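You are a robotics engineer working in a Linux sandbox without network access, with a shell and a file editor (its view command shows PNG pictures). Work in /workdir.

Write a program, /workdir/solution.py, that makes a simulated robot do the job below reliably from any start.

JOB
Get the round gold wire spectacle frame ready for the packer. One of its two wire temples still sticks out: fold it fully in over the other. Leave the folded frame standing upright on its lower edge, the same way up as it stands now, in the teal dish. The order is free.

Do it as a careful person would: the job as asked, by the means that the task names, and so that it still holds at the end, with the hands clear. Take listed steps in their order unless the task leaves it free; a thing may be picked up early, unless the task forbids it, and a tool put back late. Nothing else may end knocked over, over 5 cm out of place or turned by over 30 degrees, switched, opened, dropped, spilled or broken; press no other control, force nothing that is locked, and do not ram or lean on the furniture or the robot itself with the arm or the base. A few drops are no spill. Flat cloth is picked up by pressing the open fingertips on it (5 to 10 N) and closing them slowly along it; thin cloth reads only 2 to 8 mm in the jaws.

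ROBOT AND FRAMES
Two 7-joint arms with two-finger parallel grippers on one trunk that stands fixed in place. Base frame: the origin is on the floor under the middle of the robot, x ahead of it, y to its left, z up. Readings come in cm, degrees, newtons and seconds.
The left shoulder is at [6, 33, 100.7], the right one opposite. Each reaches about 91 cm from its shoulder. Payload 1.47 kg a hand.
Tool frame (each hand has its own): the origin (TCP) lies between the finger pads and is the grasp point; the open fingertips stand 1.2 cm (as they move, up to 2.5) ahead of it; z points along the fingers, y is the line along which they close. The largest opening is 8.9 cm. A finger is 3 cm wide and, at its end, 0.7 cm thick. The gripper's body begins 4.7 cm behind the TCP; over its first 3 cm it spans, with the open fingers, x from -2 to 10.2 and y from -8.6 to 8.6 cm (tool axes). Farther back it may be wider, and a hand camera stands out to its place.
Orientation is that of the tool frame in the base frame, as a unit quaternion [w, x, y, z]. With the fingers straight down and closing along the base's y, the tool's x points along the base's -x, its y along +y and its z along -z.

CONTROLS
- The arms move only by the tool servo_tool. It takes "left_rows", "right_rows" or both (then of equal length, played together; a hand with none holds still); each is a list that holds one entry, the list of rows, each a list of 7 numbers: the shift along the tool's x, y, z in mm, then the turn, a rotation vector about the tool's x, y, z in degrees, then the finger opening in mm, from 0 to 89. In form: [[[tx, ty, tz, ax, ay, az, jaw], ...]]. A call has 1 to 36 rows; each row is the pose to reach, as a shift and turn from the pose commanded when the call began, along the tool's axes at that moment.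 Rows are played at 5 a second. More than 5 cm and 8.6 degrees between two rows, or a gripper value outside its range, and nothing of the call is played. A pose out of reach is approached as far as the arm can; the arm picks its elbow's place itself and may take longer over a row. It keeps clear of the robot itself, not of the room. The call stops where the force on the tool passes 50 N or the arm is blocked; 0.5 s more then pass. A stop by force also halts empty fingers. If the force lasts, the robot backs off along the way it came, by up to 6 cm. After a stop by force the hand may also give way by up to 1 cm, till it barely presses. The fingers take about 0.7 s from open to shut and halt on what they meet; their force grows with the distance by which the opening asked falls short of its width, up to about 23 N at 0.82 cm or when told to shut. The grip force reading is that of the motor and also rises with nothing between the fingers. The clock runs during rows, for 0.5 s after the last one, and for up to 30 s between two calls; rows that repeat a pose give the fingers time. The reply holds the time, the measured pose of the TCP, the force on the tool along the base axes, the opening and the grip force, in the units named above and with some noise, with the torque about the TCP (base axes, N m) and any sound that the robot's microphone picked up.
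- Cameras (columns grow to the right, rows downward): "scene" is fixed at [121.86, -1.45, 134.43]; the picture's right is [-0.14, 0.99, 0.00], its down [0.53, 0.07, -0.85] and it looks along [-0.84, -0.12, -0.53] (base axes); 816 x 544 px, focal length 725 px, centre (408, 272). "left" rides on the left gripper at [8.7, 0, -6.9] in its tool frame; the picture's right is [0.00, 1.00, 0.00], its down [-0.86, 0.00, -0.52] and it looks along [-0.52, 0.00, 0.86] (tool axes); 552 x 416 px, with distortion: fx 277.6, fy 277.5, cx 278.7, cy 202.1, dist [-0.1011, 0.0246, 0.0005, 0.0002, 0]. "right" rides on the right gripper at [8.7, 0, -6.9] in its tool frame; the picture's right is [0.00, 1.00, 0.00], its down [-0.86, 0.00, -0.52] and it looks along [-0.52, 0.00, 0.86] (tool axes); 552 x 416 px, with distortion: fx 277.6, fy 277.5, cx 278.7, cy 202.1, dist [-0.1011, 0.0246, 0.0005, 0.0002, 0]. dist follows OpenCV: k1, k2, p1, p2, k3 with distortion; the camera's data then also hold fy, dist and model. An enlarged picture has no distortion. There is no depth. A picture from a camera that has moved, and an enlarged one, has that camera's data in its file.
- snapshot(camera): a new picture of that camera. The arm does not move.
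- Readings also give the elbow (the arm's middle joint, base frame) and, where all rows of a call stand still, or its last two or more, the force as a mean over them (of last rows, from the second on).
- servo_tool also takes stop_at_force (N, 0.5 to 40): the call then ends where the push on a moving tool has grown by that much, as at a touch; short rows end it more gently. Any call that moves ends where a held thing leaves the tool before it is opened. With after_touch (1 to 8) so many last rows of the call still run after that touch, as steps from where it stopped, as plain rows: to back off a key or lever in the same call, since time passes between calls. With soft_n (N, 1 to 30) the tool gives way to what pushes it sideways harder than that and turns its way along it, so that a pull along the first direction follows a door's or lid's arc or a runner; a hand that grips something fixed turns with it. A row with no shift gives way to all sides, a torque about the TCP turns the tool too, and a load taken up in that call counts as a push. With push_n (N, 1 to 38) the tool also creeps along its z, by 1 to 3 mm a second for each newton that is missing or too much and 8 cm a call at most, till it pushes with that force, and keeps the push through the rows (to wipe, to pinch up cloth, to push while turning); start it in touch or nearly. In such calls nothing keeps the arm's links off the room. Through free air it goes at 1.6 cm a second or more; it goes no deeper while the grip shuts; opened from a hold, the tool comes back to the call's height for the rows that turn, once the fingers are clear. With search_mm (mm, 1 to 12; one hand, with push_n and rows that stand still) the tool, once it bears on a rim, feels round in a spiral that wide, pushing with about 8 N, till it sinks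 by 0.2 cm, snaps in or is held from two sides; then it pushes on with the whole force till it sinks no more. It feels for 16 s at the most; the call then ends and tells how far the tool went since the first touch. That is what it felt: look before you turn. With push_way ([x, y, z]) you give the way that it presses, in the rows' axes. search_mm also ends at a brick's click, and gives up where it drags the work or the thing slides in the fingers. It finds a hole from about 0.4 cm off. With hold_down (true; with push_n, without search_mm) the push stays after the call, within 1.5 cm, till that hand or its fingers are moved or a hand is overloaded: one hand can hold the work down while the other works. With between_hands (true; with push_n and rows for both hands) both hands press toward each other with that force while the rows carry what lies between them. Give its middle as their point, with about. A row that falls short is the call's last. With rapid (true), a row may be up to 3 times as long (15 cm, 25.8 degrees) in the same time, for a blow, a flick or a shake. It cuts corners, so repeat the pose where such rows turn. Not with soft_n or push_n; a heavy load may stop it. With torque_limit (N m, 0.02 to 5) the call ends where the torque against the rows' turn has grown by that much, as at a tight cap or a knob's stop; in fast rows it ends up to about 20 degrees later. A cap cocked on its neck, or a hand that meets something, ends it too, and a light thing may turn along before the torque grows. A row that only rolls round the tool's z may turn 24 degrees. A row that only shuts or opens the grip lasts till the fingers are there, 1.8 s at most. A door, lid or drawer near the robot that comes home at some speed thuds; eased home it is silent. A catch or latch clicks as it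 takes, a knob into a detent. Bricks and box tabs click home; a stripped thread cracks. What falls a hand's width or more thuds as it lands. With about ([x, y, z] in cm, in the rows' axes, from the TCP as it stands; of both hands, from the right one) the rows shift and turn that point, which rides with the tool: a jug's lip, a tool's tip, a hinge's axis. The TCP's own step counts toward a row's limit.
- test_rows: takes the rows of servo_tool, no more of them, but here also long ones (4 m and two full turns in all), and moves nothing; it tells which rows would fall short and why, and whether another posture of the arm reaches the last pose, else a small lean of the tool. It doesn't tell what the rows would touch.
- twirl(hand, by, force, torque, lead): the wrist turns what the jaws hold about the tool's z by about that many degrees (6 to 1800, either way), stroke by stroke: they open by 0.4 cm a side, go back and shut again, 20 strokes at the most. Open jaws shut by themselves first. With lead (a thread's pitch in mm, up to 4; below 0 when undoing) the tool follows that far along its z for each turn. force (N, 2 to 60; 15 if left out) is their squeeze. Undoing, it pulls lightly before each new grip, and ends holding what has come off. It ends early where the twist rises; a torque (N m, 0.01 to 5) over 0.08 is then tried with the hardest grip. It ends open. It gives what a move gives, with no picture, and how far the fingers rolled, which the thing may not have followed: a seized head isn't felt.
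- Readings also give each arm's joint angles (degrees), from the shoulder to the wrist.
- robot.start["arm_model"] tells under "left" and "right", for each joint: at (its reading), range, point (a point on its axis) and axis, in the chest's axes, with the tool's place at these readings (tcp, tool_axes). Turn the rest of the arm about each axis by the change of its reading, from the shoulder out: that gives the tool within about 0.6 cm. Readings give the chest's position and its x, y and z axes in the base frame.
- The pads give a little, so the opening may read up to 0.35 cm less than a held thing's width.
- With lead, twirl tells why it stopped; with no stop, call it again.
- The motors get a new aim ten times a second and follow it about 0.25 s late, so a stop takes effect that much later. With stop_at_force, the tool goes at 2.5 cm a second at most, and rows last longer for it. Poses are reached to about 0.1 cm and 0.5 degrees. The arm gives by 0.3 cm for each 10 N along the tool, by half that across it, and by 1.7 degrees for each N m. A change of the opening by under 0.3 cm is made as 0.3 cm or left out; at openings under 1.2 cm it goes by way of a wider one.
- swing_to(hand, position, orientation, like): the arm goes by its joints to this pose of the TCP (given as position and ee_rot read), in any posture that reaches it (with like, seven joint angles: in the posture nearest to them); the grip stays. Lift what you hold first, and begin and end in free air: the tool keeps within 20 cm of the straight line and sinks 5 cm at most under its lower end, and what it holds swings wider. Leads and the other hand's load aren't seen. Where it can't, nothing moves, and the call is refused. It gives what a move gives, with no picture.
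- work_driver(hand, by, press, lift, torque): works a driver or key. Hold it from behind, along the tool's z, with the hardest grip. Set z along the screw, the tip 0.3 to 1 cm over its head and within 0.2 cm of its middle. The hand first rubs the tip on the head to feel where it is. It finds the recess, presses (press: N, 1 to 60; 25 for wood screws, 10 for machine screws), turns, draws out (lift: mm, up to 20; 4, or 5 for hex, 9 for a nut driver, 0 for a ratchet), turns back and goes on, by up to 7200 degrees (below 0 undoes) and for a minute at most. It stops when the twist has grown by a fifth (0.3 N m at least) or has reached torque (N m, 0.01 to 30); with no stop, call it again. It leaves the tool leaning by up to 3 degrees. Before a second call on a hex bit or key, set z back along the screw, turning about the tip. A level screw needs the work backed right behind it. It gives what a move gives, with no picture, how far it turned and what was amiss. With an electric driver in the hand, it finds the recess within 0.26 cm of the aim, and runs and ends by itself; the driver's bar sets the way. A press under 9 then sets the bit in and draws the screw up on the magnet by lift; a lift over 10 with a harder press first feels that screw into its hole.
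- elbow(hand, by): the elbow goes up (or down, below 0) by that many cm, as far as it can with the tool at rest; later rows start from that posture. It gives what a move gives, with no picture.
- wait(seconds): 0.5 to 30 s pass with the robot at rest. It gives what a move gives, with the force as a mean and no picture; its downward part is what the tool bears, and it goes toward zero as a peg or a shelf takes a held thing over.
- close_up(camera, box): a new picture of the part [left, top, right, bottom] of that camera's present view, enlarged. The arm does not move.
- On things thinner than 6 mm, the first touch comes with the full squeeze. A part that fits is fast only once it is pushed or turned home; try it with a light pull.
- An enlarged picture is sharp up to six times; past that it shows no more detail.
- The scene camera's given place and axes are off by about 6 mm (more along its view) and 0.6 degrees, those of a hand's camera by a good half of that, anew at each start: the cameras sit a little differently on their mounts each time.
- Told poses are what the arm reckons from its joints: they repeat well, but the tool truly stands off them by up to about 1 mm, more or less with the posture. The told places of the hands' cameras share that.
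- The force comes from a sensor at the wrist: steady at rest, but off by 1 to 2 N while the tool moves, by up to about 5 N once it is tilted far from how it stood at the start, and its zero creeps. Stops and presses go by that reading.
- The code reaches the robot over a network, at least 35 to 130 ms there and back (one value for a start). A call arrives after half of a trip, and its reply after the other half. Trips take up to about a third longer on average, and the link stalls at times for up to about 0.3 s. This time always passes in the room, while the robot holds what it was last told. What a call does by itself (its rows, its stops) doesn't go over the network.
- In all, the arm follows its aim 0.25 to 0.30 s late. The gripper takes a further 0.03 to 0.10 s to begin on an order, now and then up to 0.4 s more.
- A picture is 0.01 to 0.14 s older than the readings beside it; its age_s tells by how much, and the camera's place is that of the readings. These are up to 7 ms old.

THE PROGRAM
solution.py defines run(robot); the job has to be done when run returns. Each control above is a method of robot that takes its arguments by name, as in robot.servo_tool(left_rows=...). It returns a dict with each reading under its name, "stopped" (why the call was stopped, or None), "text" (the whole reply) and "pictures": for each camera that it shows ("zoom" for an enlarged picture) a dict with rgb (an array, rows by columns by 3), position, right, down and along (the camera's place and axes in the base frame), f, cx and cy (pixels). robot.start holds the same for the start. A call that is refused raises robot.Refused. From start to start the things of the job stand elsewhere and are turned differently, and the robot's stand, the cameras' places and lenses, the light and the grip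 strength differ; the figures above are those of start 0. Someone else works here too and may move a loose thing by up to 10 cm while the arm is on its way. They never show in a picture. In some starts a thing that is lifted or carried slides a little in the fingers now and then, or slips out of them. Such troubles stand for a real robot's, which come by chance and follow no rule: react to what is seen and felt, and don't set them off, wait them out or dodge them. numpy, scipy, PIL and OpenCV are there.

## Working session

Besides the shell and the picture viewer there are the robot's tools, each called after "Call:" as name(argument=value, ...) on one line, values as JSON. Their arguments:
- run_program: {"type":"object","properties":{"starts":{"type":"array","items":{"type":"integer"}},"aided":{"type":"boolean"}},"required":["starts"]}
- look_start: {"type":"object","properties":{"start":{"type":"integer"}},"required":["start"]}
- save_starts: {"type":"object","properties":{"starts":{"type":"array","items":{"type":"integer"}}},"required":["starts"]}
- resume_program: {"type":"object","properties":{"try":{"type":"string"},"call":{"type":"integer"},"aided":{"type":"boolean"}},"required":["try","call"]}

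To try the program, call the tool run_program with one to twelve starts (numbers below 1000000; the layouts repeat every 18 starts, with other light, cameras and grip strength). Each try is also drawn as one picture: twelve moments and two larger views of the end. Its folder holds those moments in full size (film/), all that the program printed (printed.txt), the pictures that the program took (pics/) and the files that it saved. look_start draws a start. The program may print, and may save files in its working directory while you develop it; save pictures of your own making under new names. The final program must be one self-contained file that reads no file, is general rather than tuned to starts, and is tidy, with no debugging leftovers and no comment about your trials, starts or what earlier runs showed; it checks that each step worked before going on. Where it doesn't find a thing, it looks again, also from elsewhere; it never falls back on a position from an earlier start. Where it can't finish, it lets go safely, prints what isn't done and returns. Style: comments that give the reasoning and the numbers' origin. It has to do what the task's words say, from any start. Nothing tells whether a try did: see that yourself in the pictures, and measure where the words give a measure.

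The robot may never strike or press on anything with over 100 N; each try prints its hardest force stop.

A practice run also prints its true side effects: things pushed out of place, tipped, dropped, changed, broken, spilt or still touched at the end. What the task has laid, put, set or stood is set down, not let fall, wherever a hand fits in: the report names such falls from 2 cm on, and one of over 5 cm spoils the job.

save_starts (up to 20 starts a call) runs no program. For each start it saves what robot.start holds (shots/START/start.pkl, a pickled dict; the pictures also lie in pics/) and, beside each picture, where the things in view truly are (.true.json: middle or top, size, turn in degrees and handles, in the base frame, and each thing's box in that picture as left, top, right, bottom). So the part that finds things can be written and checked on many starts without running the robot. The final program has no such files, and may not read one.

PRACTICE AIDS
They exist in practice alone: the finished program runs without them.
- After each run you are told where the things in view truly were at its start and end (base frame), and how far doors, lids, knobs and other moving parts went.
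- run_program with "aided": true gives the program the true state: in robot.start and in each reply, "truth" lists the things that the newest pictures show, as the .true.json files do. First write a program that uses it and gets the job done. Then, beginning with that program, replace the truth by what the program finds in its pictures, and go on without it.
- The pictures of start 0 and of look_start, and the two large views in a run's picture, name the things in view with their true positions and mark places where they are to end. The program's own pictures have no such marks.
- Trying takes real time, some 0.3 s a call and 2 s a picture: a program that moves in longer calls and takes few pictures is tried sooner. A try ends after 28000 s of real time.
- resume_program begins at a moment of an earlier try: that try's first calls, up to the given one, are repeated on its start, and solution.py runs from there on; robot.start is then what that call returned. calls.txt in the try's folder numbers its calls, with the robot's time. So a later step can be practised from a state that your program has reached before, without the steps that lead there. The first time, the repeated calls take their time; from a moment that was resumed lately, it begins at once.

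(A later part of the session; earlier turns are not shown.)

View /workdir/my/scenes0.png

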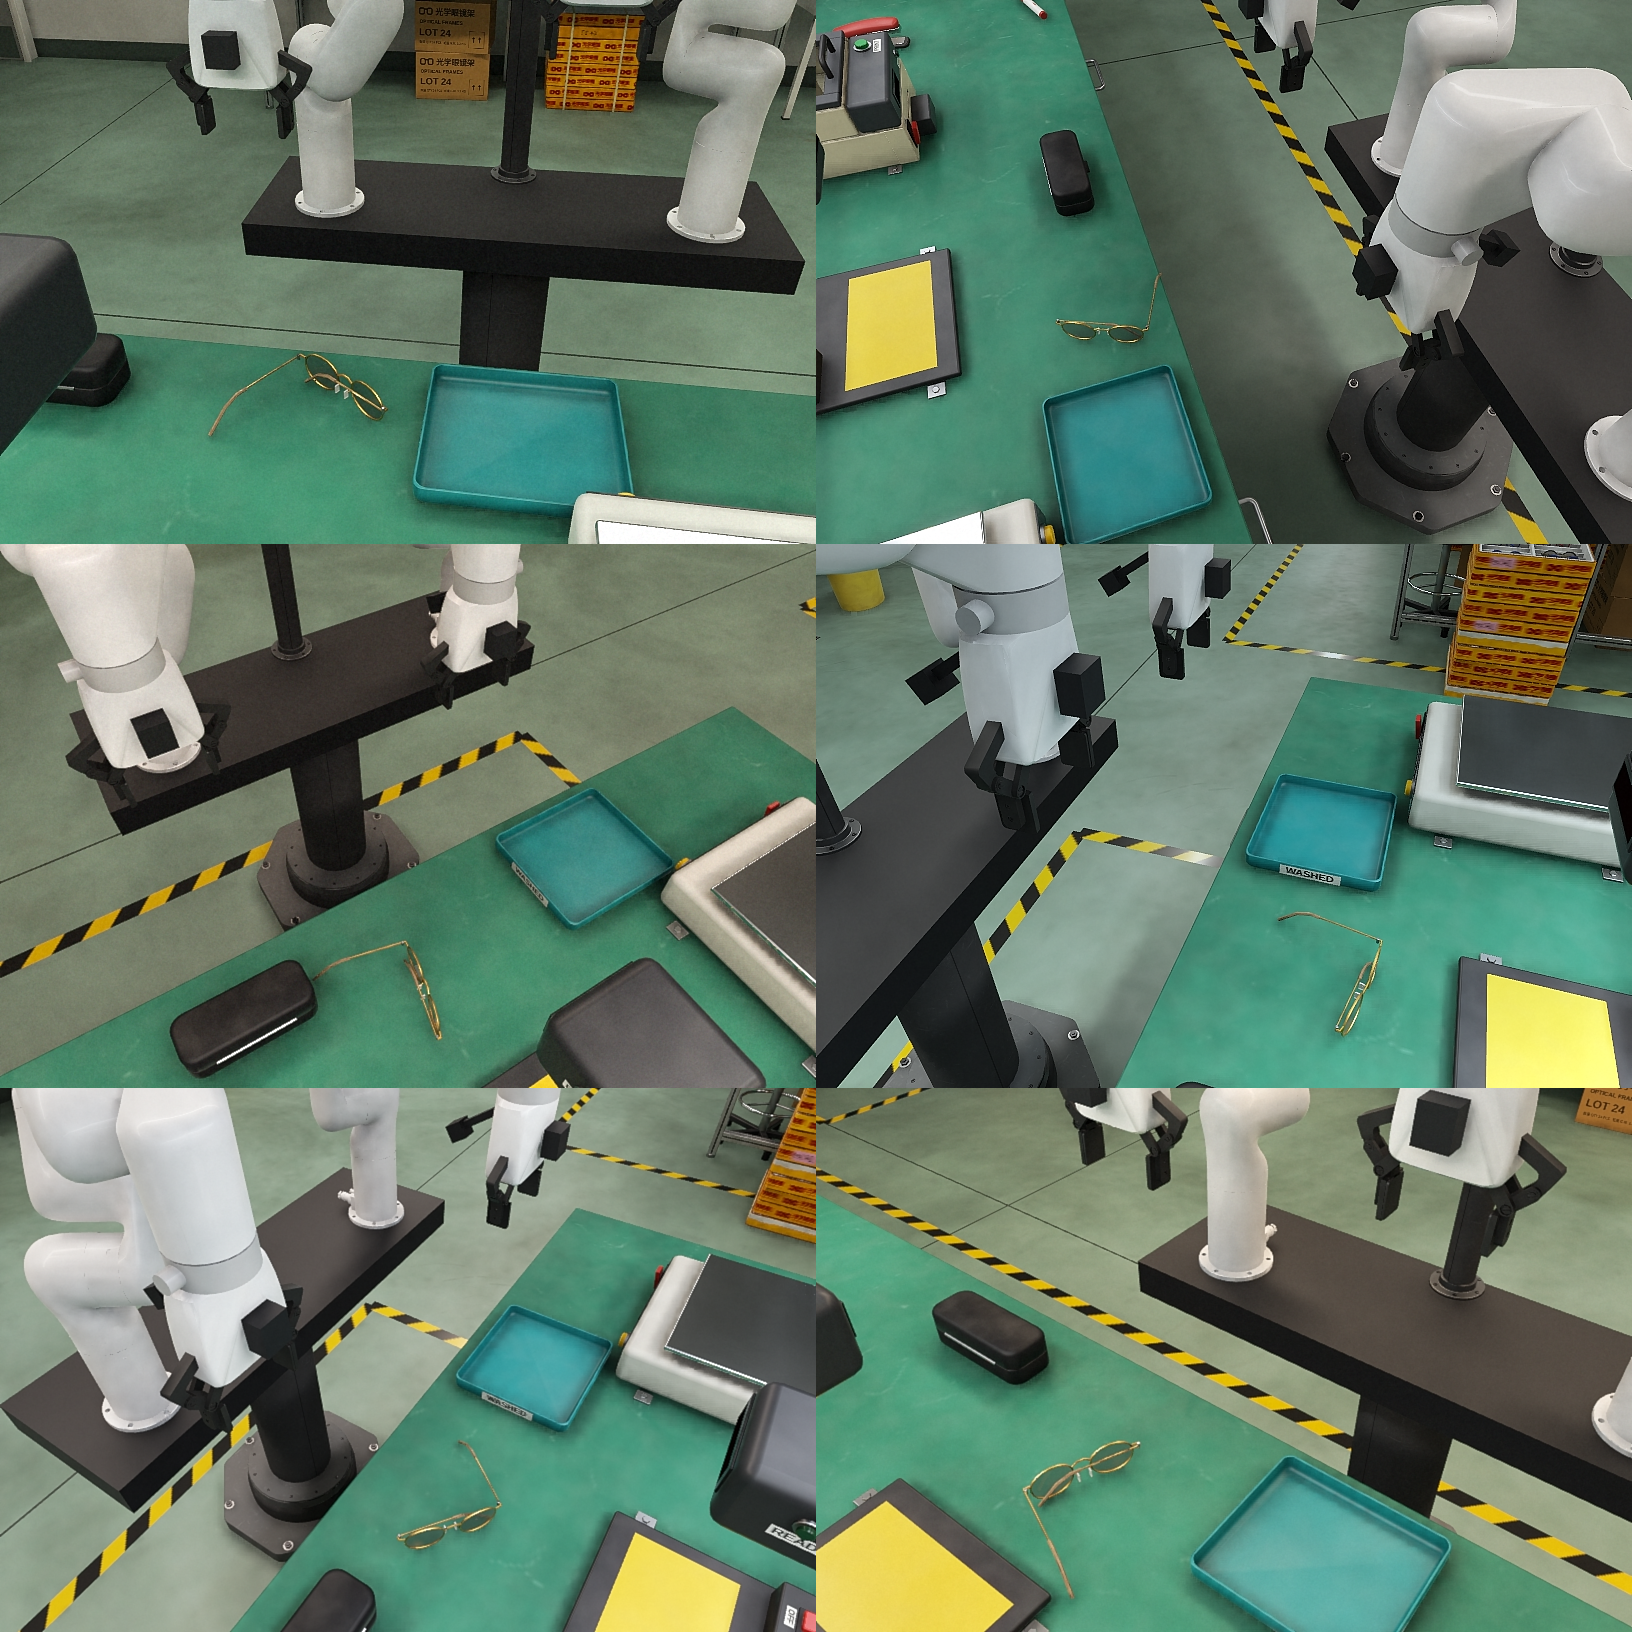

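View /workdir/my/scenes1.png

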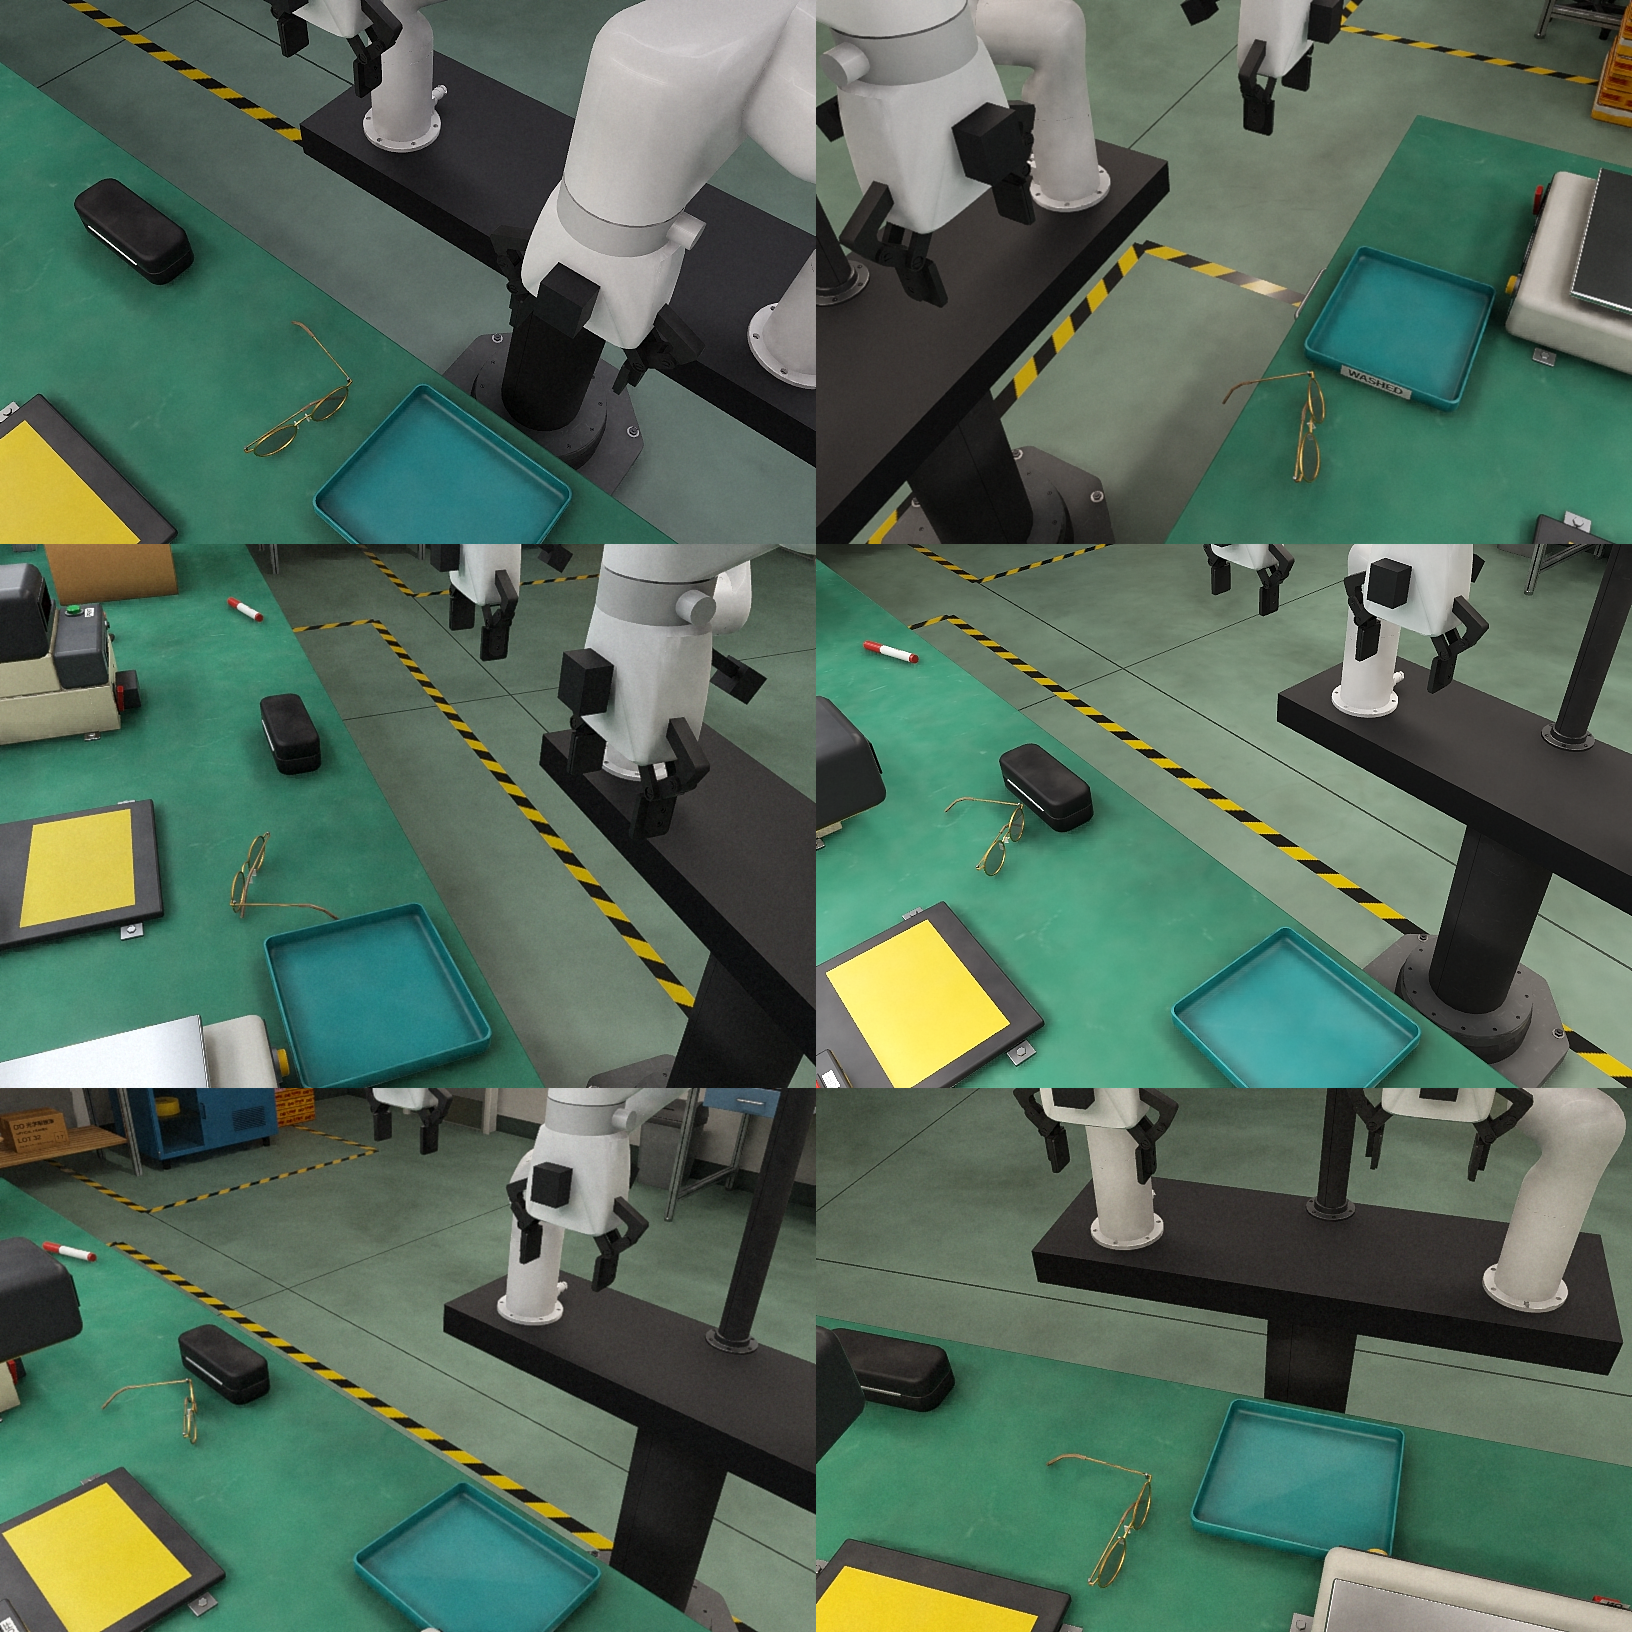

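View /workdir/my/scenes2.png

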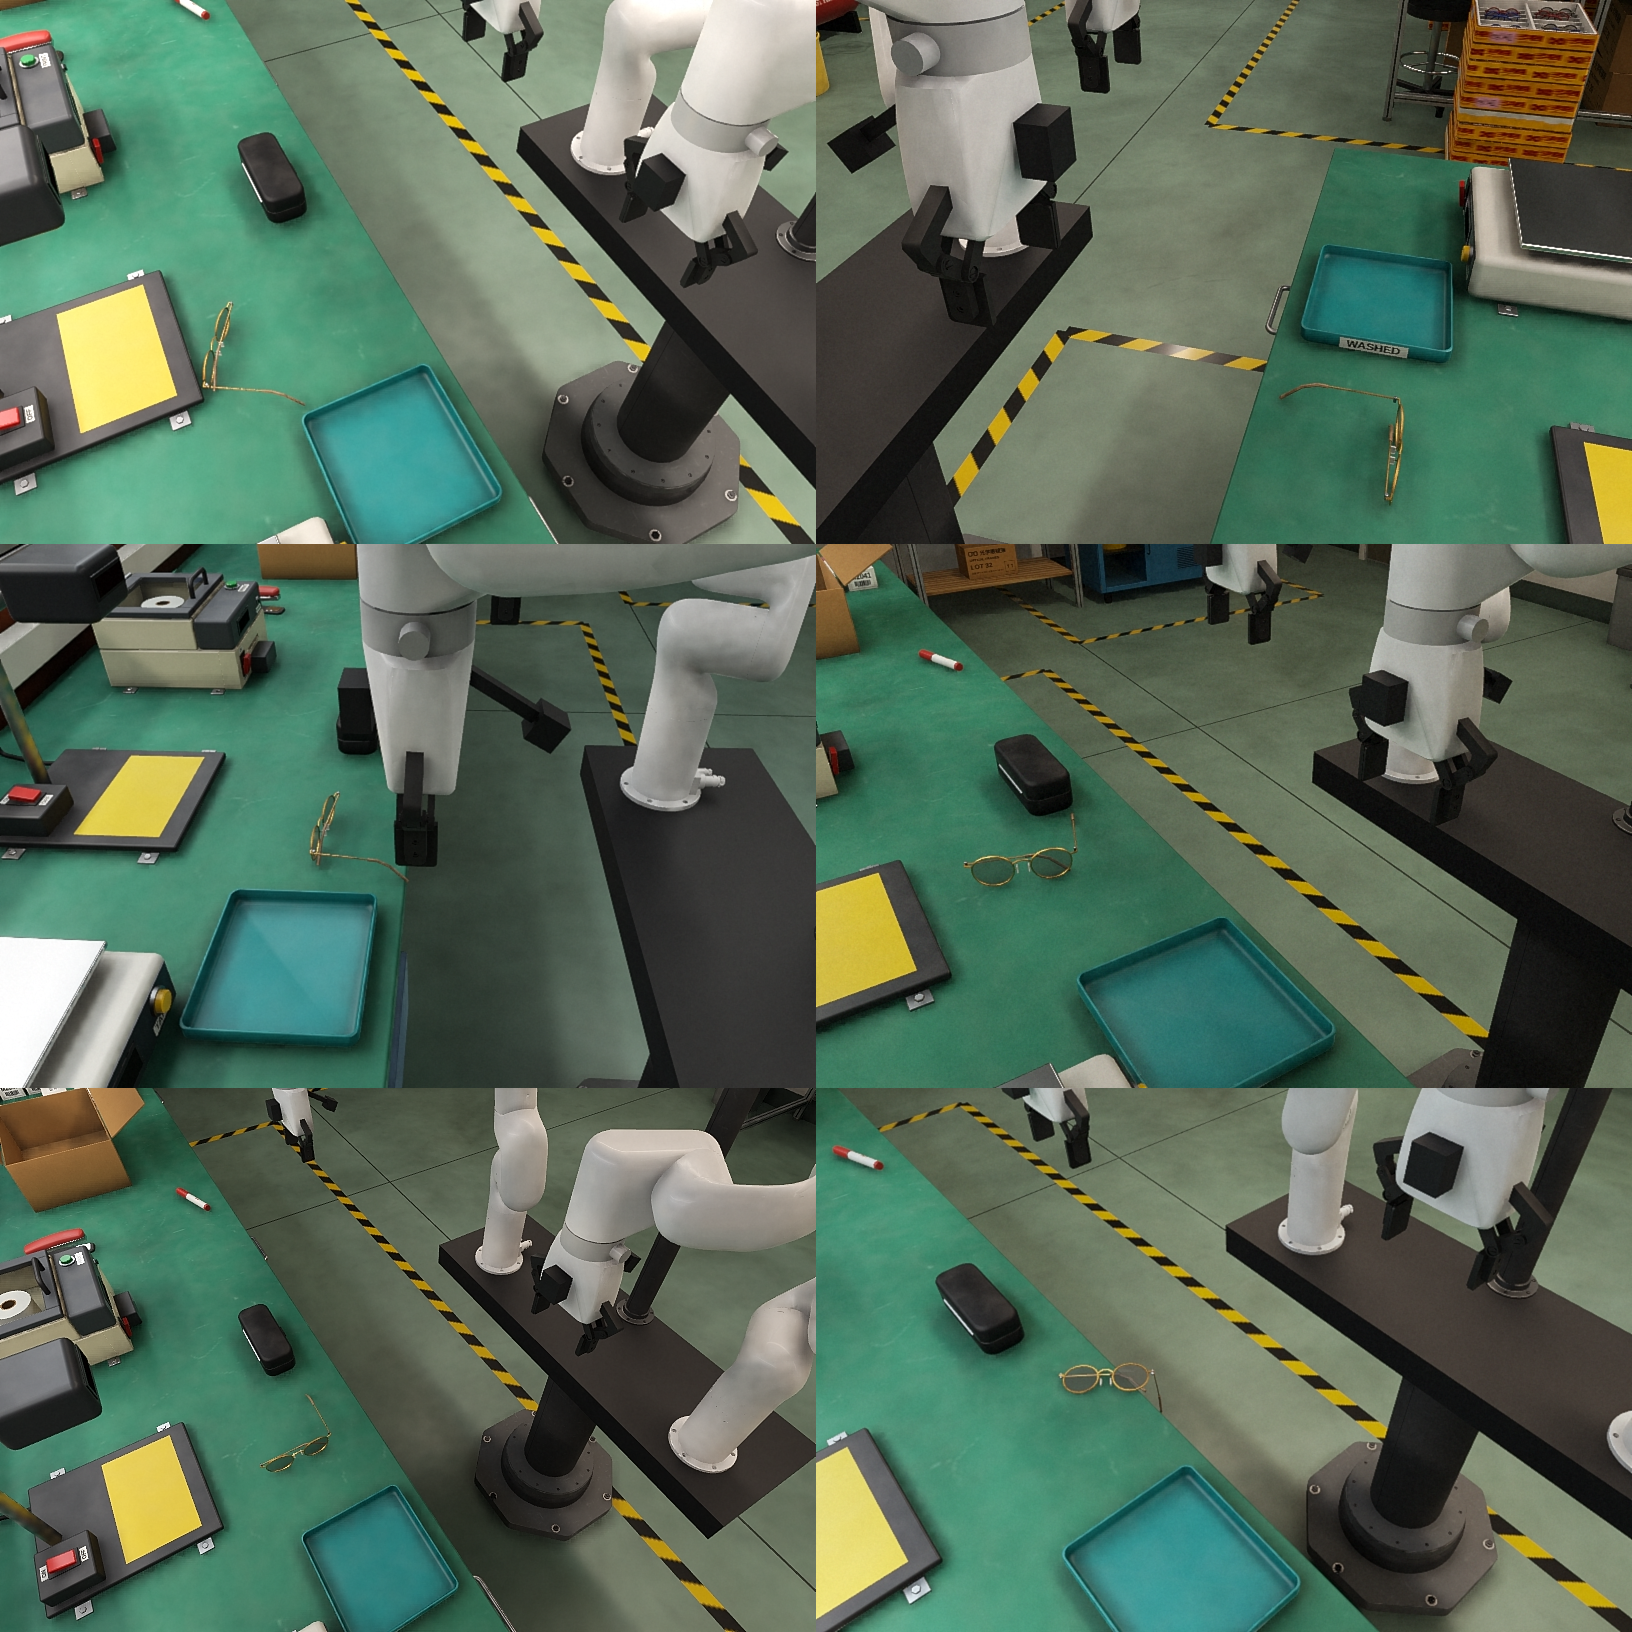

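```bash
cd /workdir; python3 -c "
import json,pickle
for s in range(18):
    T={}
    for c in ['scene','left','right']:
        for t in json.load(open(f'shots/{s}/pics/000_{c}.true.json'))['things']: T[t['name']]=t
    d=pickle.load(open(f'shots/{s}/start.pkl','rb'))
    print(s,'L',d['left_position'],'R',d['right_position'],'chest',d['chest position'],d['chest axes'][0], 'cam',d['pictures']['scene']['position'])
    for n,t in sorted(T.items()):
        if 'lid' in n: continue
        print('    ',n,{k:v for k,v in t.items() if k not in('name','box','moves','tilt')})
"; python3 -c "import cv2,scipy,numpy;print(cv2.__version__,scipy.__version__,numpy.__version__)"
```

```text
0 L [38.45, 7.44, 112.09] R [41.91, -33.09, 102.54] chest [0.0, 0.02, 100.71] [1.0, -0.0002, 0.0] cam [121.86  -1.45 134.43]
     glasses case {'centre': [66.0, -50.0, 81.4], 'size': [16.6, 6.6, 2.8], 'yaw': -90.0, 'foot_top_z': [80.0, 82.8]}
     left temple {'centre': [68.3, -27.6, 82.4], 'handles': [[67.2, -26.8, 83.2]], 'axis': [0.0, 0.0, -1.0], 'pivot': [61.3, -23.0, 83.2], 'now': 90.0, 'shut_open': [8.0, 90.0]}
     right temple {'centre': [64.0, -18.9, 82.4], 'handles': [[64.7, -17.8, 83.2]], 'axis': [0.0, 0.0, 1.0], 'pivot': [68.6, -11.9, 83.2], 'now': 0.0, 'shut_open': [0.0, 90.0]}
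     round spectacle frame {'centre': [64.6, -17.2, 82.2], 'size': [13.4, 1.2, 4.4], 'yaw': -124.0, 'foot_top_z': [80.0, 84.4]}
     washed dish {'centre': [68.0, 2.0, 81.1], 'size': [18.0, 20.0, 2.2], 'yaw': 0.0, 'foot_top_z': [80.0, 82.2]}
1 L [43.02, 17.23, 104.84] R [39.72, -23.76, 108.67] chest [0.01, 0.0, 100.71] [1.0, -0.0002, 0.0] cam [ 71.48  44.93 158.23]
     glasses case {'centre': [71.0, -40.0, 81.4], 'size': [16.6, 6.6, 2.8], 'yaw': -90.0, 'foot_top_z': [80.0, 82.8]}
     left temple {'centre': [62.3, -11.6, 82.3], 'handles': [[62.8, -10.4, 83.1]], 'axis': [0.01, 0.01, -1.0], 'pivot': [65.6, -3.9, 83.2], 'now': 90.0, 'shut_open': [8.0, 90.0]}
     right temple {'centre': [70.0, -5.8, 82.4], 'handles': [[71.3, -6.4, 83.2]], 'axis': [-0.01, -0.01, 1.0], 'pivot': [77.7, -9.1, 83.2], 'now': 0.0, 'shut_open': [0.0, 90.0]}
     round spectacle frame {'centre': [71.8, -6.1, 82.2], 'size': [13.4, 1.2, 4.4], 'yaw': 157.0, 'foot_top_z': [80.0, 84.4]}
     washed dish {'centre': [73.0, 12.0, 81.1], 'size': [18.0, 20.0, 2.2], 'yaw': 0.0, 'foot_top_z': [80.0, 82.2]}
2 L [45.94, 5.79, 100.08] R [45.29, -36.4, 104.23] chest [-0.01, -0.0, 100.71] [1.0, 0.0, 0.0] cam [101.36 -39.56 156.24]
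     glasses case {'centre': [66.0, -40.0, 81.4], 'size': [16.6, 6.6, 2.8], 'yaw': -90.0, 'foot_top_z': [80.0, 82.8]}
     left temple {'centre': [65.5, -27.2, 82.4], 'handles': [[65.8, -25.8, 83.2]], 'axis': [0.0, 0.0, -1.0], 'pivot': [67.4, -19.0, 83.2], 'now': 90.0, 'shut_open': [8.0, 90.0]}
     parts scale tare button {'centre': [78.3, 20.5, 84.5], 'handles': [[77.8, 20.5, 84.5]], 'axis': [1.0, 0.0, 0.0], 'now': -0.0, 'shut_open': [0.0, 0.4]}
     right temple {'centre': [72.1, -20.1, 82.4], 'handles': [[73.4, -20.4, 83.2]], 'axis': [0.0, 0.0, 1.0], 'pivot': [80.3, -22.0, 83.2], 'now': 0.0, 'shut_open': [0.0, 90.0]}
     round spectacle frame {'centre': [73.9, -20.1, 82.2], 'size': [13.4, 1.2, 4.4], 'yaw': 167.0, 'foot_top_z': [80.0, 84.4]}
     washed dish {'centre': [68.0, 12.0, 81.1], 'size': [18.0, 20.0, 2.2], 'yaw': 0.0, 'foot_top_z': [80.0, 82.2]}
     white inner box {'centre': [64.0, 15.8, 64.8], 'size': [17.0, 7.5, 5.5], 'yaw': -90.0, 'foot_top_z': [62.1, 67.6]}
3 L [42.37, 18.55, 103.92] R [43.15, -16.75, 107.36] chest [-0.0, 0.01, 100.7] [1.0, -0.0002, 0.0] cam [ 71.62 -55.27 140.11]
     glasses case {'centre': [61.0, -35.0, 81.4], 'size': [16.6, 6.6, 2.8], 'yaw': -90.0, 'foot_top_z': [80.0, 82.8]}
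     left temple {'centre': [64.6, -1.8, 82.4], 'handles': [[65.9, -2.0, 83.2]], 'axis': [0.0, 0.0, -1.0], 'pivot': [72.8, -3.3, 83.2], 'now': 90.0, 'shut_open': [8.0, 90.0]}
     parts scale tare button {'centre': [73.3, 25.5, 84.5], 'handles': [[72.8, 25.5, 84.5]], 'axis': [1.0, 0.0, 0.0], 'now': -0.0, 'shut_open': [0.0, 0.4]}
     right temple {'centre': [71.9, -8.1, 82.4], 'handles': [[71.6, -9.4, 83.2]], 'axis': [0.0, 0.0, 1.0], 'pivot': [70.3, -16.3, 83.2], 'now': 0.0, 'shut_open': [0.0, 90.0]}
     round spectacle frame {'centre': [72.0, -9.9, 82.2], 'size': [13.4, 1.2, 4.4], 'yaw': 79.0, 'foot_top_z': [80.0, 84.4]}
     washed dish {'centre': [63.0, 17.0, 81.1], 'size': [18.0, 20.0, 2.2], 'yaw': 0.0, 'foot_top_z': [80.0, 82.2]}
     white inner box {'centre': [59.0, 20.8, 64.8], 'size': [17.0, 7.5, 5.5], 'yaw': -90.0, 'foot_top_z': [62.1, 67.6]}
4 L [48.42, 8.1, 103.29] R [41.3, -37.19, 103.2] chest [0.01, -0.01, 100.72] [1.0, 0.0, 0.0] cam [ 76.08 -61.49 147.87]
     glasses case {'centre': [56.0, -50.0, 81.4], 'size': [16.6, 6.6, 2.8], 'yaw': -90.0, 'foot_top_z': [80.0, 82.8]}
     left temple {'centre': [57.9, -19.0, 82.4], 'handles': [[59.0, -19.8, 83.2]], 'axis': [0.0, 0.0, -1.0], 'pivot': [64.6, -24.1, 83.2], 'now': 90.0, 'shut_open': [8.0, 90.0]}
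     packing bench left drawer {'centre': [62.0, 15.0, 64.8], 'handles': [[42.1, 15.0, 67.0]], 'axis': [-1.0, 0.0, 0.0], 'now': 0.0, 'shut_open': [0.0, 34.0]}
     parts scale pan {'centre': [87.0, 20.0, 88.8], 'axis': [0.0, 0.0, -1.0], 'now': -0.0, 'shut_open': [-0.1, 1.2]}
     parts scale power switch {'centre': [68.1, 30.0, 83.5], 'handles': [[67.5, 30.0, 84.7]], 'axis': [0.0, 1.0, 0.0], 'pivot': [68.4, 30.0, 83.6], 'now': -0.0, 'shut_open': [0.0, 20.0]}
     parts scale tare button {'centre': [68.3, 10.5, 84.5], 'handles': [[67.8, 10.5, 84.5]], 'axis': [1.0, 0.0, 0.0], 'now': -0.0, 'shut_open': [0.0, 0.4]}
     right temple {'centre': [61.7, -27.9, 82.4], 'handles': [[60.8, -29.0, 83.2]], 'axis': [0.0, 0.0, 1.0], 'pivot': [56.6, -34.5, 83.2], 'now': 0.0, 'shut_open': [0.0, 90.0]}
     round spectacle frame {'centre': [61.0, -29.6, 82.2], 'size': [13.4, 1.2, 4.4], 'yaw': 53.0, 'foot_top_z': [80.0, 84.4]}
     washed dish {'centre': [58.0, 2.0, 81.1], 'size': [18.0, 20.0, 2.2], 'yaw': 0.0, 'foot_top_z': [80.0, 82.2]}
     white inner box {'centre': [54.0, 24.2, 64.8], 'size': [17.0, 7.5, 5.5], 'yaw': -90.0, 'foot_top_z': [62.1, 67.6]}
5 L [37.53, 11.13, 111.77] R [39.64, -23.86, 107.53] chest [0.0, 0.01, 100.69] [1.0, -0.0002, 0.0] cam [ 93.93  30.9  144.35]
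     glasses case {'centre': [51.0, -40.0, 81.4], 'size': [16.6, 6.6, 2.8], 'yaw': -90.0, 'foot_top_z': [80.0, 82.8]}
     left temple {'centre': [69.3, -8.3, 82.4], 'handles': [[68.8, -9.6, 83.2]], 'axis': [0.0, 0.0, -1.0], 'pivot': [66.1, -16.0, 83.2], 'now': 90.0, 'shut_open': [8.0, 90.0]}
     parts scale tare button {'centre': [63.3, 20.5, 84.5], 'handles': [[62.8, 20.5, 84.5]], 'axis': [1.0, 0.0, 0.0], 'now': -0.0, 'shut_open': [0.0, 0.4]}
     right temple {'centre': [61.7, -14.2, 82.4], 'handles': [[60.4, -13.7, 83.2]], 'axis': [0.0, 0.0, 1.0], 'pivot': [53.9, -11.0, 83.2], 'now': 0.0, 'shut_open': [0.0, 90.0]}
     round spectacle frame {'centre': [59.9, -14.0, 82.2], 'size': [13.4, 1.2, 4.4], 'yaw': -22.0, 'foot_top_z': [80.0, 84.4]}
     washed dish {'centre': [53.0, 12.0, 81.1], 'size': [18.0, 20.0, 2.2], 'yaw': 0.0, 'foot_top_z': [80.0, 82.2]}
6 L [43.14, 16.78, 103.91] R [35.39, -16.76, 110.81] chest [-0.0, 0.01, 100.71] [1.0, 0.0, 0.0] cam [ 76.43  26.76 154.07]
     glasses case {'centre': [51.0, -40.0, 81.4], 'size': [16.6, 6.6, 2.8], 'yaw': -90.0, 'foot_top_z': [80.0, 82.8]}
     left temple {'centre': [47.8, -12.0, 82.4], 'handles': [[48.1, -10.6, 83.2]], 'axis': [0.0, 0.0, -1.0], 'pivot': [49.5, -3.8, 83.2], 'now': 90.0, 'shut_open': [8.0, 90.0]}
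     packing bench left drawer {'centre': [57.0, 25.0, 64.8], 'handles': [[37.1, 25.0, 67.0]], 'axis': [-1.0, 0.0, 0.0], 'now': 0.0, 'shut_open': [0.0, 34.0]}
     parts scale pan {'centre': [82.0, 30.0, 88.8], 'axis': [0.0, 0.0, -1.0], 'now': -0.0, 'shut_open': [-0.1, 1.2]}
     parts scale power switch {'centre': [63.1, 40.0, 83.5], 'handles': [[62.5, 40.0, 84.7]], 'axis': [0.0, 1.0, 0.0], 'pivot': [63.4, 40.0, 83.6], 'now': -0.0, 'shut_open': [0.0, 20.0]}
     parts scale tare button {'centre': [63.3, 20.5, 84.5], 'handles': [[62.8, 20.5, 84.5]], 'axis': [1.0, 0.0, 0.0], 'now': -0.0, 'shut_open': [0.0, 0.4]}
     right temple {'centre': [54.2, -4.8, 82.4], 'handles': [[55.6, -5.0, 83.2]], 'axis': [0.0, 0.0, 1.0], 'pivot': [62.4, -6.5, 83.2], 'now': 0.0, 'shut_open': [0.0, 90.0]}
     round spectacle frame {'centre': [56.1, -4.7, 82.2], 'size': [13.4, 1.2, 4.4], 'yaw': 168.0, 'foot_top_z': [80.0, 84.4]}
     washed dish {'centre': [53.0, 12.0, 81.1], 'size': [18.0, 20.0, 2.2], 'yaw': 0.0, 'foot_top_z': [80.0, 82.2]}
     white inner box {'centre': [49.0, 34.2, 64.8], 'size': [17.0, 7.5, 5.5], 'yaw': -90.0, 'foot_top_z': [62.1, 67.6]}
7 L [44.76, 23.31, 105.83] R [36.63, -13.65, 111.39] chest [-0.0, -0.01, 100.69] [1.0, 0.0, 0.0] cam [ 71.17 -41.05 146.91]
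     glasses case {'centre': [61.0, -30.0, 81.4], 'size': [16.6, 6.6, 2.8], 'yaw': -90.0, 'foot_top_z': [80.0, 82.8]}
     left temple {'centre': [49.5, 6.5, 78.4], 'handles': [[50.3, 6.7, 79.8]], 'axis': [0.42, 0.15, -0.89], 'pivot': [56.3, 8.4, 82.9], 'now': 89.8, 'shut_open': [8.0, 90.0]}
     parts scale power switch {'centre': [73.1, 50.0, 83.5], 'handles': [[72.5, 50.0, 84.7]], 'axis': [0.0, 1.0, 0.0], 'pivot': [73.4, 50.0, 83.6], 'now': -0.0, 'shut_open': [0.0, 20.0]}
     parts scale tare button {'centre': [73.3, 30.5, 84.5], 'handles': [[72.8, 30.5, 84.5]], 'axis': [1.0, 0.0, 0.0], 'now': -0.0, 'shut_open': [0.0, 0.4]}
     right temple {'centre': [58.1, 3.9, 82.0], 'handles': [[58.1, 2.5, 82.7]], 'axis': [-0.42, -0.15, 0.89], 'pivot': [60.1, -4.2, 82.5], 'now': 0.0, 'shut_open': [0.0, 90.0]}
     round spectacle frame {'centre': [59.0, 2.3, 82.0], 'size': [13.4, 1.2, 4.4], 'yaw': 107.0, 'foot_top_z': [79.6, 84.5]}
     washed dish {'centre': [63.0, 22.0, 81.1], 'size': [18.0, 20.0, 2.2], 'yaw': 0.0, 'foot_top_z': [80.0, 82.2]}
     white inner box {'centre': [59.0, 25.8, 64.8], 'size': [17.0, 7.5, 5.5], 'yaw': -90.0, 'foot_top_z': [62.1, 67.6]}
8 L [44.05, 14.34, 105.56] R [41.35, -20.79, 105.21] chest [-0.01, -0.01, 100.7] [1.0, -0.0002, 0.0] cam [ 75.4   56.82 138.13]
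     glasses case {'centre': [61.0, -45.0, 81.4], 'size': [16.6, 6.6, 2.8], 'yaw': -90.0, 'foot_top_z': [80.0, 82.8]}
     left temple {'centre': [66.4, -4.7, 82.4], 'handles': [[67.7, -5.2, 83.2]], 'axis': [0.0, 0.0, -1.0], 'pivot': [74.3, -7.5, 83.2], 'now': 82.7, 'shut_open': [8.0, 90.0]}
     parts scale tare button {'centre': [73.3, 15.5, 84.5], 'handles': [[72.8, 15.5, 84.5]], 'axis': [1.0, 0.0, 0.0], 'now': -0.0, 'shut_open': [0.0, 0.4]}
     right temple {'centre': [72.2, -11.8, 82.4], 'handles': [[71.5, -13.0, 83.2]], 'axis': [0.0, 0.0, 1.0], 'pivot': [68.5, -19.3, 83.2], 'now': 0.4, 'shut_open': [0.0, 90.0]}
     round spectacle frame {'centre': [71.8, -13.6, 82.2], 'size': [13.4, 1.2, 4.4], 'yaw': 64.0, 'foot_top_z': [80.0, 84.4]}
     washed dish {'centre': [63.2, 7.3, 81.1], 'size': [18.0, 20.0, 2.2], 'yaw': 1.0, 'foot_top_z': [80.0, 82.2]}
     white inner box {'centre': [59.0, 10.8, 64.8], 'size': [17.0, 7.5, 5.5], 'yaw': -90.0, 'foot_top_z': [62.1, 67.6]}
9 L [46.24, 0.6, 109.29] R [40.7, -30.31, 106.09] chest [-0.01, 0.01, 100.7] [1.0, -0.0002, 0.0] cam [108.48  41.21 147.3 ]
     glasses case {'centre': [71.0, -40.0, 81.4], 'size': [16.6, 6.6, 2.8], 'yaw': -90.0, 'foot_top_z': [80.0, 82.8]}
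     left temple {'centre': [81.3, -44.9, 82.4], 'handles': [[80.4, -43.8, 83.2]], 'axis': [0.0, 0.0, -1.0], 'pivot': [76.3, -38.2, 83.2], 'now': 90.0, 'shut_open': [8.0, 90.0]}
     round spectacle frame {'centre': [81.3, -33.9, 82.2], 'size': [13.4, 1.2, 4.4], 'yaw': -144.0, 'foot_top_z': [80.0, 84.4]}
     washed dish {'centre': [73.0, 12.0, 81.1], 'size': [18.0, 20.0, 2.2], 'yaw': 0.0, 'foot_top_z': [80.0, 82.2]}
10 L [46.32, -0.51, 107.15] R [35.77, -37.0, 112.06] chest [0.0, 0.0, 100.69] [1.0, 0.0, 0.0] cam [109.62  39.3  140.02]
     glasses case {'centre': [66.0, -45.0, 81.4], 'size': [16.6, 6.6, 2.8], 'yaw': -90.0, 'foot_top_z': [80.0, 82.8]}
     left temple {'centre': [79.8, -48.2, 82.4], 'handles': [[78.7, -47.5, 83.2]], 'axis': [0.0, 0.0, -1.0], 'pivot': [72.7, -43.8, 83.2], 'now': 90.0, 'shut_open': [8.0, 90.0]}
     parts scale tare button {'centre': [78.3, 15.5, 84.5], 'handles': [[77.8, 15.5, 84.5]], 'axis': [1.0, 0.0, 0.0], 'now': -0.0, 'shut_open': [0.0, 0.4]}
     round spectacle frame {'centre': [75.7, -38.0, 82.2], 'size': [13.4, 1.2, 4.4], 'yaw': -121.0, 'foot_top_z': [80.0, 84.4]}
     washed dish {'centre': [68.0, 7.0, 81.1], 'size': [18.0, 20.0, 2.2], 'yaw': 0.0, 'foot_top_z': [80.0, 82.2]}
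11 L [36.72, 13.63, 108.28] R [42.07, -19.18, 106.32] chest [0.0, 0.01, 100.69] [1.0, -0.0002, 0.0] cam [108.45  12.11 142.73]
     glasses case {'centre': [56.0, -45.0, 81.4], 'size': [16.6, 6.6, 2.8], 'yaw': -90.0, 'foot_top_z': [80.0, 82.8]}
     left temple {'centre': [62.8, -16.8, 82.4], 'handles': [[62.9, -15.4, 83.2]], 'axis': [0.0, 0.0, -1.0], 'pivot': [63.4, -8.4, 83.2], 'now': 90.0, 'shut_open': [8.0, 90.0]}
     parts scale tare button {'centre': [68.3, 15.5, 84.5], 'handles': [[67.8, 15.5, 84.5]], 'axis': [1.0, 0.0, 0.0], 'now': -0.0, 'shut_open': [0.0, 0.4]}
     right temple {'centre': [68.2, -8.7, 82.4], 'handles': [[69.6, -8.8, 83.2]], 'axis': [0.0, 0.0, 1.0], 'pivot': [76.6, -9.3, 83.2], 'now': 0.0, 'shut_open': [0.0, 90.0]}
     round spectacle frame {'centre': [70.1, -8.4, 82.2], 'size': [13.4, 1.2, 4.4], 'yaw': 176.0, 'foot_top_z': [80.0, 84.4]}
     washed dish {'centre': [58.0, 7.0, 81.1], 'size': [18.0, 20.0, 2.2], 'yaw': 0.0, 'foot_top_z': [80.0, 82.2]}
12 L [38.24, 8.49, 107.35] R [39.09, -24.76, 110.31] chest [0.01, 0.0, 100.7] [1.0, -0.0002, 0.0] cam [ 81.99  38.82 160.37]
     glasses case {'centre': [66.0, -45.0, 81.4], 'size': [16.6, 6.6, 2.8], 'yaw': -90.0, 'foot_top_z': [80.0, 82.8]}
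     left temple {'centre': [78.9, -7.1, 82.4], 'handles': [[80.1, -7.8, 83.2]], 'axis': [0.0, 0.0, -1.0], 'pivot': [86.1, -11.4, 83.2], 'now': 90.0, 'shut_open': [8.0, 90.0]}
     round spectacle frame {'centre': [83.1, -17.3, 82.2], 'size': [13.4, 1.2, 4.4], 'yaw': 59.0, 'foot_top_z': [80.0, 84.4]}
     washed dish {'centre': [68.0, 7.0, 81.1], 'size': [18.0, 20.0, 2.2], 'yaw': 0.0, 'foot_top_z': [80.0, 82.2]}
13 L [34.97, 17.47, 110.26] R [41.88, -19.68, 108.61] chest [0.01, 0.0, 100.68] [1.0, -0.0002, 0.0] cam [ 67.94 -57.22 137.54]
     glasses case {'centre': [66.0, -30.0, 81.4], 'size': [16.6, 6.6, 2.8], 'yaw': -90.0, 'foot_top_z': [80.0, 82.8]}
     left temple {'centre': [62.5, 1.6, 82.4], 'handles': [[63.8, 1.6, 83.2]], 'axis': [0.0, 0.0, -1.0], 'pivot': [70.8, 1.6, 83.2], 'now': 90.0, 'shut_open': [8.0, 90.0]}
     right temple {'centre': [70.8, -3.2, 82.4], 'handles': [[70.8, -4.6, 83.2]], 'axis': [0.0, 0.0, 1.0], 'pivot': [70.8, -11.6, 83.2], 'now': 0.0, 'shut_open': [0.0, 90.0]}
     round spectacle frame {'centre': [71.3, -5.0, 82.2], 'size': [13.4, 1.2, 4.4], 'yaw': 90.0, 'foot_top_z': [80.0, 84.4]}
     washed dish {'centre': [68.0, 22.0, 81.1], 'size': [18.0, 20.0, 2.2], 'yaw': 0.0, 'foot_top_z': [80.0, 82.2]}
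14 L [43.09, 16.75, 105.84] R [35.3, -17.15, 111.41] chest [0.02, 0.01, 100.69] [1.0, 0.0, 0.0] cam [ 40.79  60.03 138.64]
     glasses case {'centre': [56.0, -40.0, 81.4], 'size': [16.6, 6.6, 2.8], 'yaw': -90.0, 'foot_top_z': [80.0, 82.8]}
     left temple {'centre': [49.4, -2.8, 82.2], 'handles': [[50.8, -2.9, 83.1]], 'axis': [0.02, 0.0, -1.0], 'pivot': [57.7, -3.6, 83.2], 'now': 90.0, 'shut_open': [8.0, 90.0]}
     parts scale power switch {'centre': [68.1, 40.0, 83.5], 'handles': [[67.5, 40.0, 84.7]], 'axis': [0.0, 1.0, 0.0], 'pivot': [68.4, 40.0, 83.6], 'now': -0.0, 'shut_open': [0.0, 20.0]}
     parts scale tare button {'centre': [68.3, 20.5, 84.5], 'handles': [[67.8, 20.5, 84.5]], 'axis': [1.0, 0.0, 0.0], 'now': -0.0, 'shut_open': [0.0, 0.4]}
     right temple {'centre': [57.3, -8.4, 82.4], 'handles': [[57.1, -9.8, 83.2]], 'axis': [-0.02, 0.0, 1.0], 'pivot': [56.4, -16.7, 83.2], 'now': 0.0, 'shut_open': [0.0, 90.0]}
     round spectacle frame {'centre': [57.6, -10.2, 82.2], 'size': [13.4, 1.2, 4.4], 'yaw': 84.0, 'foot_top_z': [80.0, 84.4]}
     washed dish {'centre': [58.0, 12.0, 81.1], 'size': [18.0, 20.0, 2.2], 'yaw': 0.0, 'foot_top_z': [80.0, 82.2]}
     white inner box {'centre': [54.0, 15.8, 64.8], 'size': [17.0, 7.5, 5.5], 'yaw': -90.0, 'foot_top_z': [62.1, 67.6]}
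15 L [46.14, 4.13, 100.1] R [40.72, -33.53, 105.02] chest [0.0, 0.01, 100.69] [1.0, -0.0002, 0.0] cam [ 92.88  46.39 134.78]
     glasses case {'centre': [66.0, -50.0, 81.4], 'size': [16.6, 6.6, 2.8], 'yaw': -90.0, 'foot_top_z': [80.0, 82.8]}
     left temple {'centre': [65.8, -35.2, 82.4], 'handles': [[66.2, -33.9, 83.2]], 'axis': [0.0, 0.0, -1.0], 'pivot': [68.5, -27.3, 83.2], 'now': 90.0, 'shut_open': [8.0, 90.0]}
     parts scale tare button {'centre': [78.3, 10.5, 84.5], 'handles': [[77.8, 10.5, 84.5]], 'axis': [1.0, 0.0, 0.0], 'now': -0.0, 'shut_open': [0.0, 0.4]}
     right temple {'centre': [73.0, -28.8, 82.4], 'handles': [[74.3, -29.3, 83.2]], 'axis': [0.0, 0.0, 1.0], 'pivot': [81.0, -31.5, 83.2], 'now': 0.0, 'shut_open': [0.0, 90.0]}
     round spectacle frame {'centre': [74.9, -29.0, 82.2], 'size': [13.4, 1.2, 4.4], 'yaw': 161.0, 'foot_top_z': [80.0, 84.4]}
     washed dish {'centre': [68.0, 2.0, 81.1], 'size': [18.0, 20.0, 2.2], 'yaw': 0.0, 'foot_top_z': [80.0, 82.2]}
     white inner box {'centre': [64.0, 24.2, 64.8], 'size': [17.0, 7.5, 5.5], 'yaw': -90.0, 'foot_top_z': [62.1, 67.6]}
16 L [36.36, 14.59, 108.84] R [43.86, -68.13, 100.1] chest [0.0, 0.01, 100.69] [1.0, -0.0002, 0.0] cam [ 82.91  48.28 164.38]
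     left temple {'centre': [69.5, -10.6, 82.4], 'handles': [[69.5, -9.2, 83.2]], 'axis': [0.0, 0.0, -1.0], 'pivot': [69.6, -2.2, 83.2], 'now': 90.0, 'shut_open': [8.0, 90.0]}
     marker pen {'centre': [69.0, -92.0, 80.9], 'size': [13.5, 2.0, 1.8], 'yaw': -70.0, 'foot_top_z': [80.0, 81.8]}
     round spectacle frame {'centre': [76.2, -1.8, 82.2], 'size': [13.4, 1.2, 4.4], 'yaw': 179.0, 'foot_top_z': [80.0, 84.4]}
     washed dish {'centre': [73.0, 22.0, 81.1], 'size': [18.0, 20.0, 2.2], 'yaw': 0.0, 'foot_top_z': [80.0, 82.2]}
17 L [37.88, 9.84, 110.9] R [48.59, -42.55, 104.18] chest [-0.01, 0.01, 100.7] [1.0, -0.0002, 0.0] cam [ 83.67  34.07 146.62]
     glasses case {'centre': [66.0, -45.0, 81.4], 'size': [16.6, 6.6, 2.8], 'yaw': -90.0, 'foot_top_z': [80.0, 82.8]}
     left temple {'centre': [52.0, -19.6, 72.0], 'handles': [[51.8, -20.0, 73.5]], 'axis': [0.6, 0.77, -0.22], 'pivot': [52.8, -18.9, 80.4], 'now': 90.0, 'shut_open': [8.0, 90.0]}
     right temple {'centre': [57.0, -21.2, 80.1], 'handles': [[57.6, -22.7, 80.3]], 'axis': [-0.6, -0.77, 0.22], 'pivot': [63.1, -27.1, 80.2], 'now': -0.0, 'shut_open': [0.0, 90.0]}
     round spectacle frame {'centre': [58.6, -22.1, 80.5], 'size': [13.4, 1.2, 4.4], 'yaw': 142.0, 'foot_top_z': [79.4, 81.7]}
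     washed dish {'centre': [68.0, 7.0, 81.1], 'size': [18.0, 20.0, 2.2], 'yaw': 0.0, 'foot_top_z': [80.0, 82.2]}
4.12.0 1.16.1 2.3.5
```

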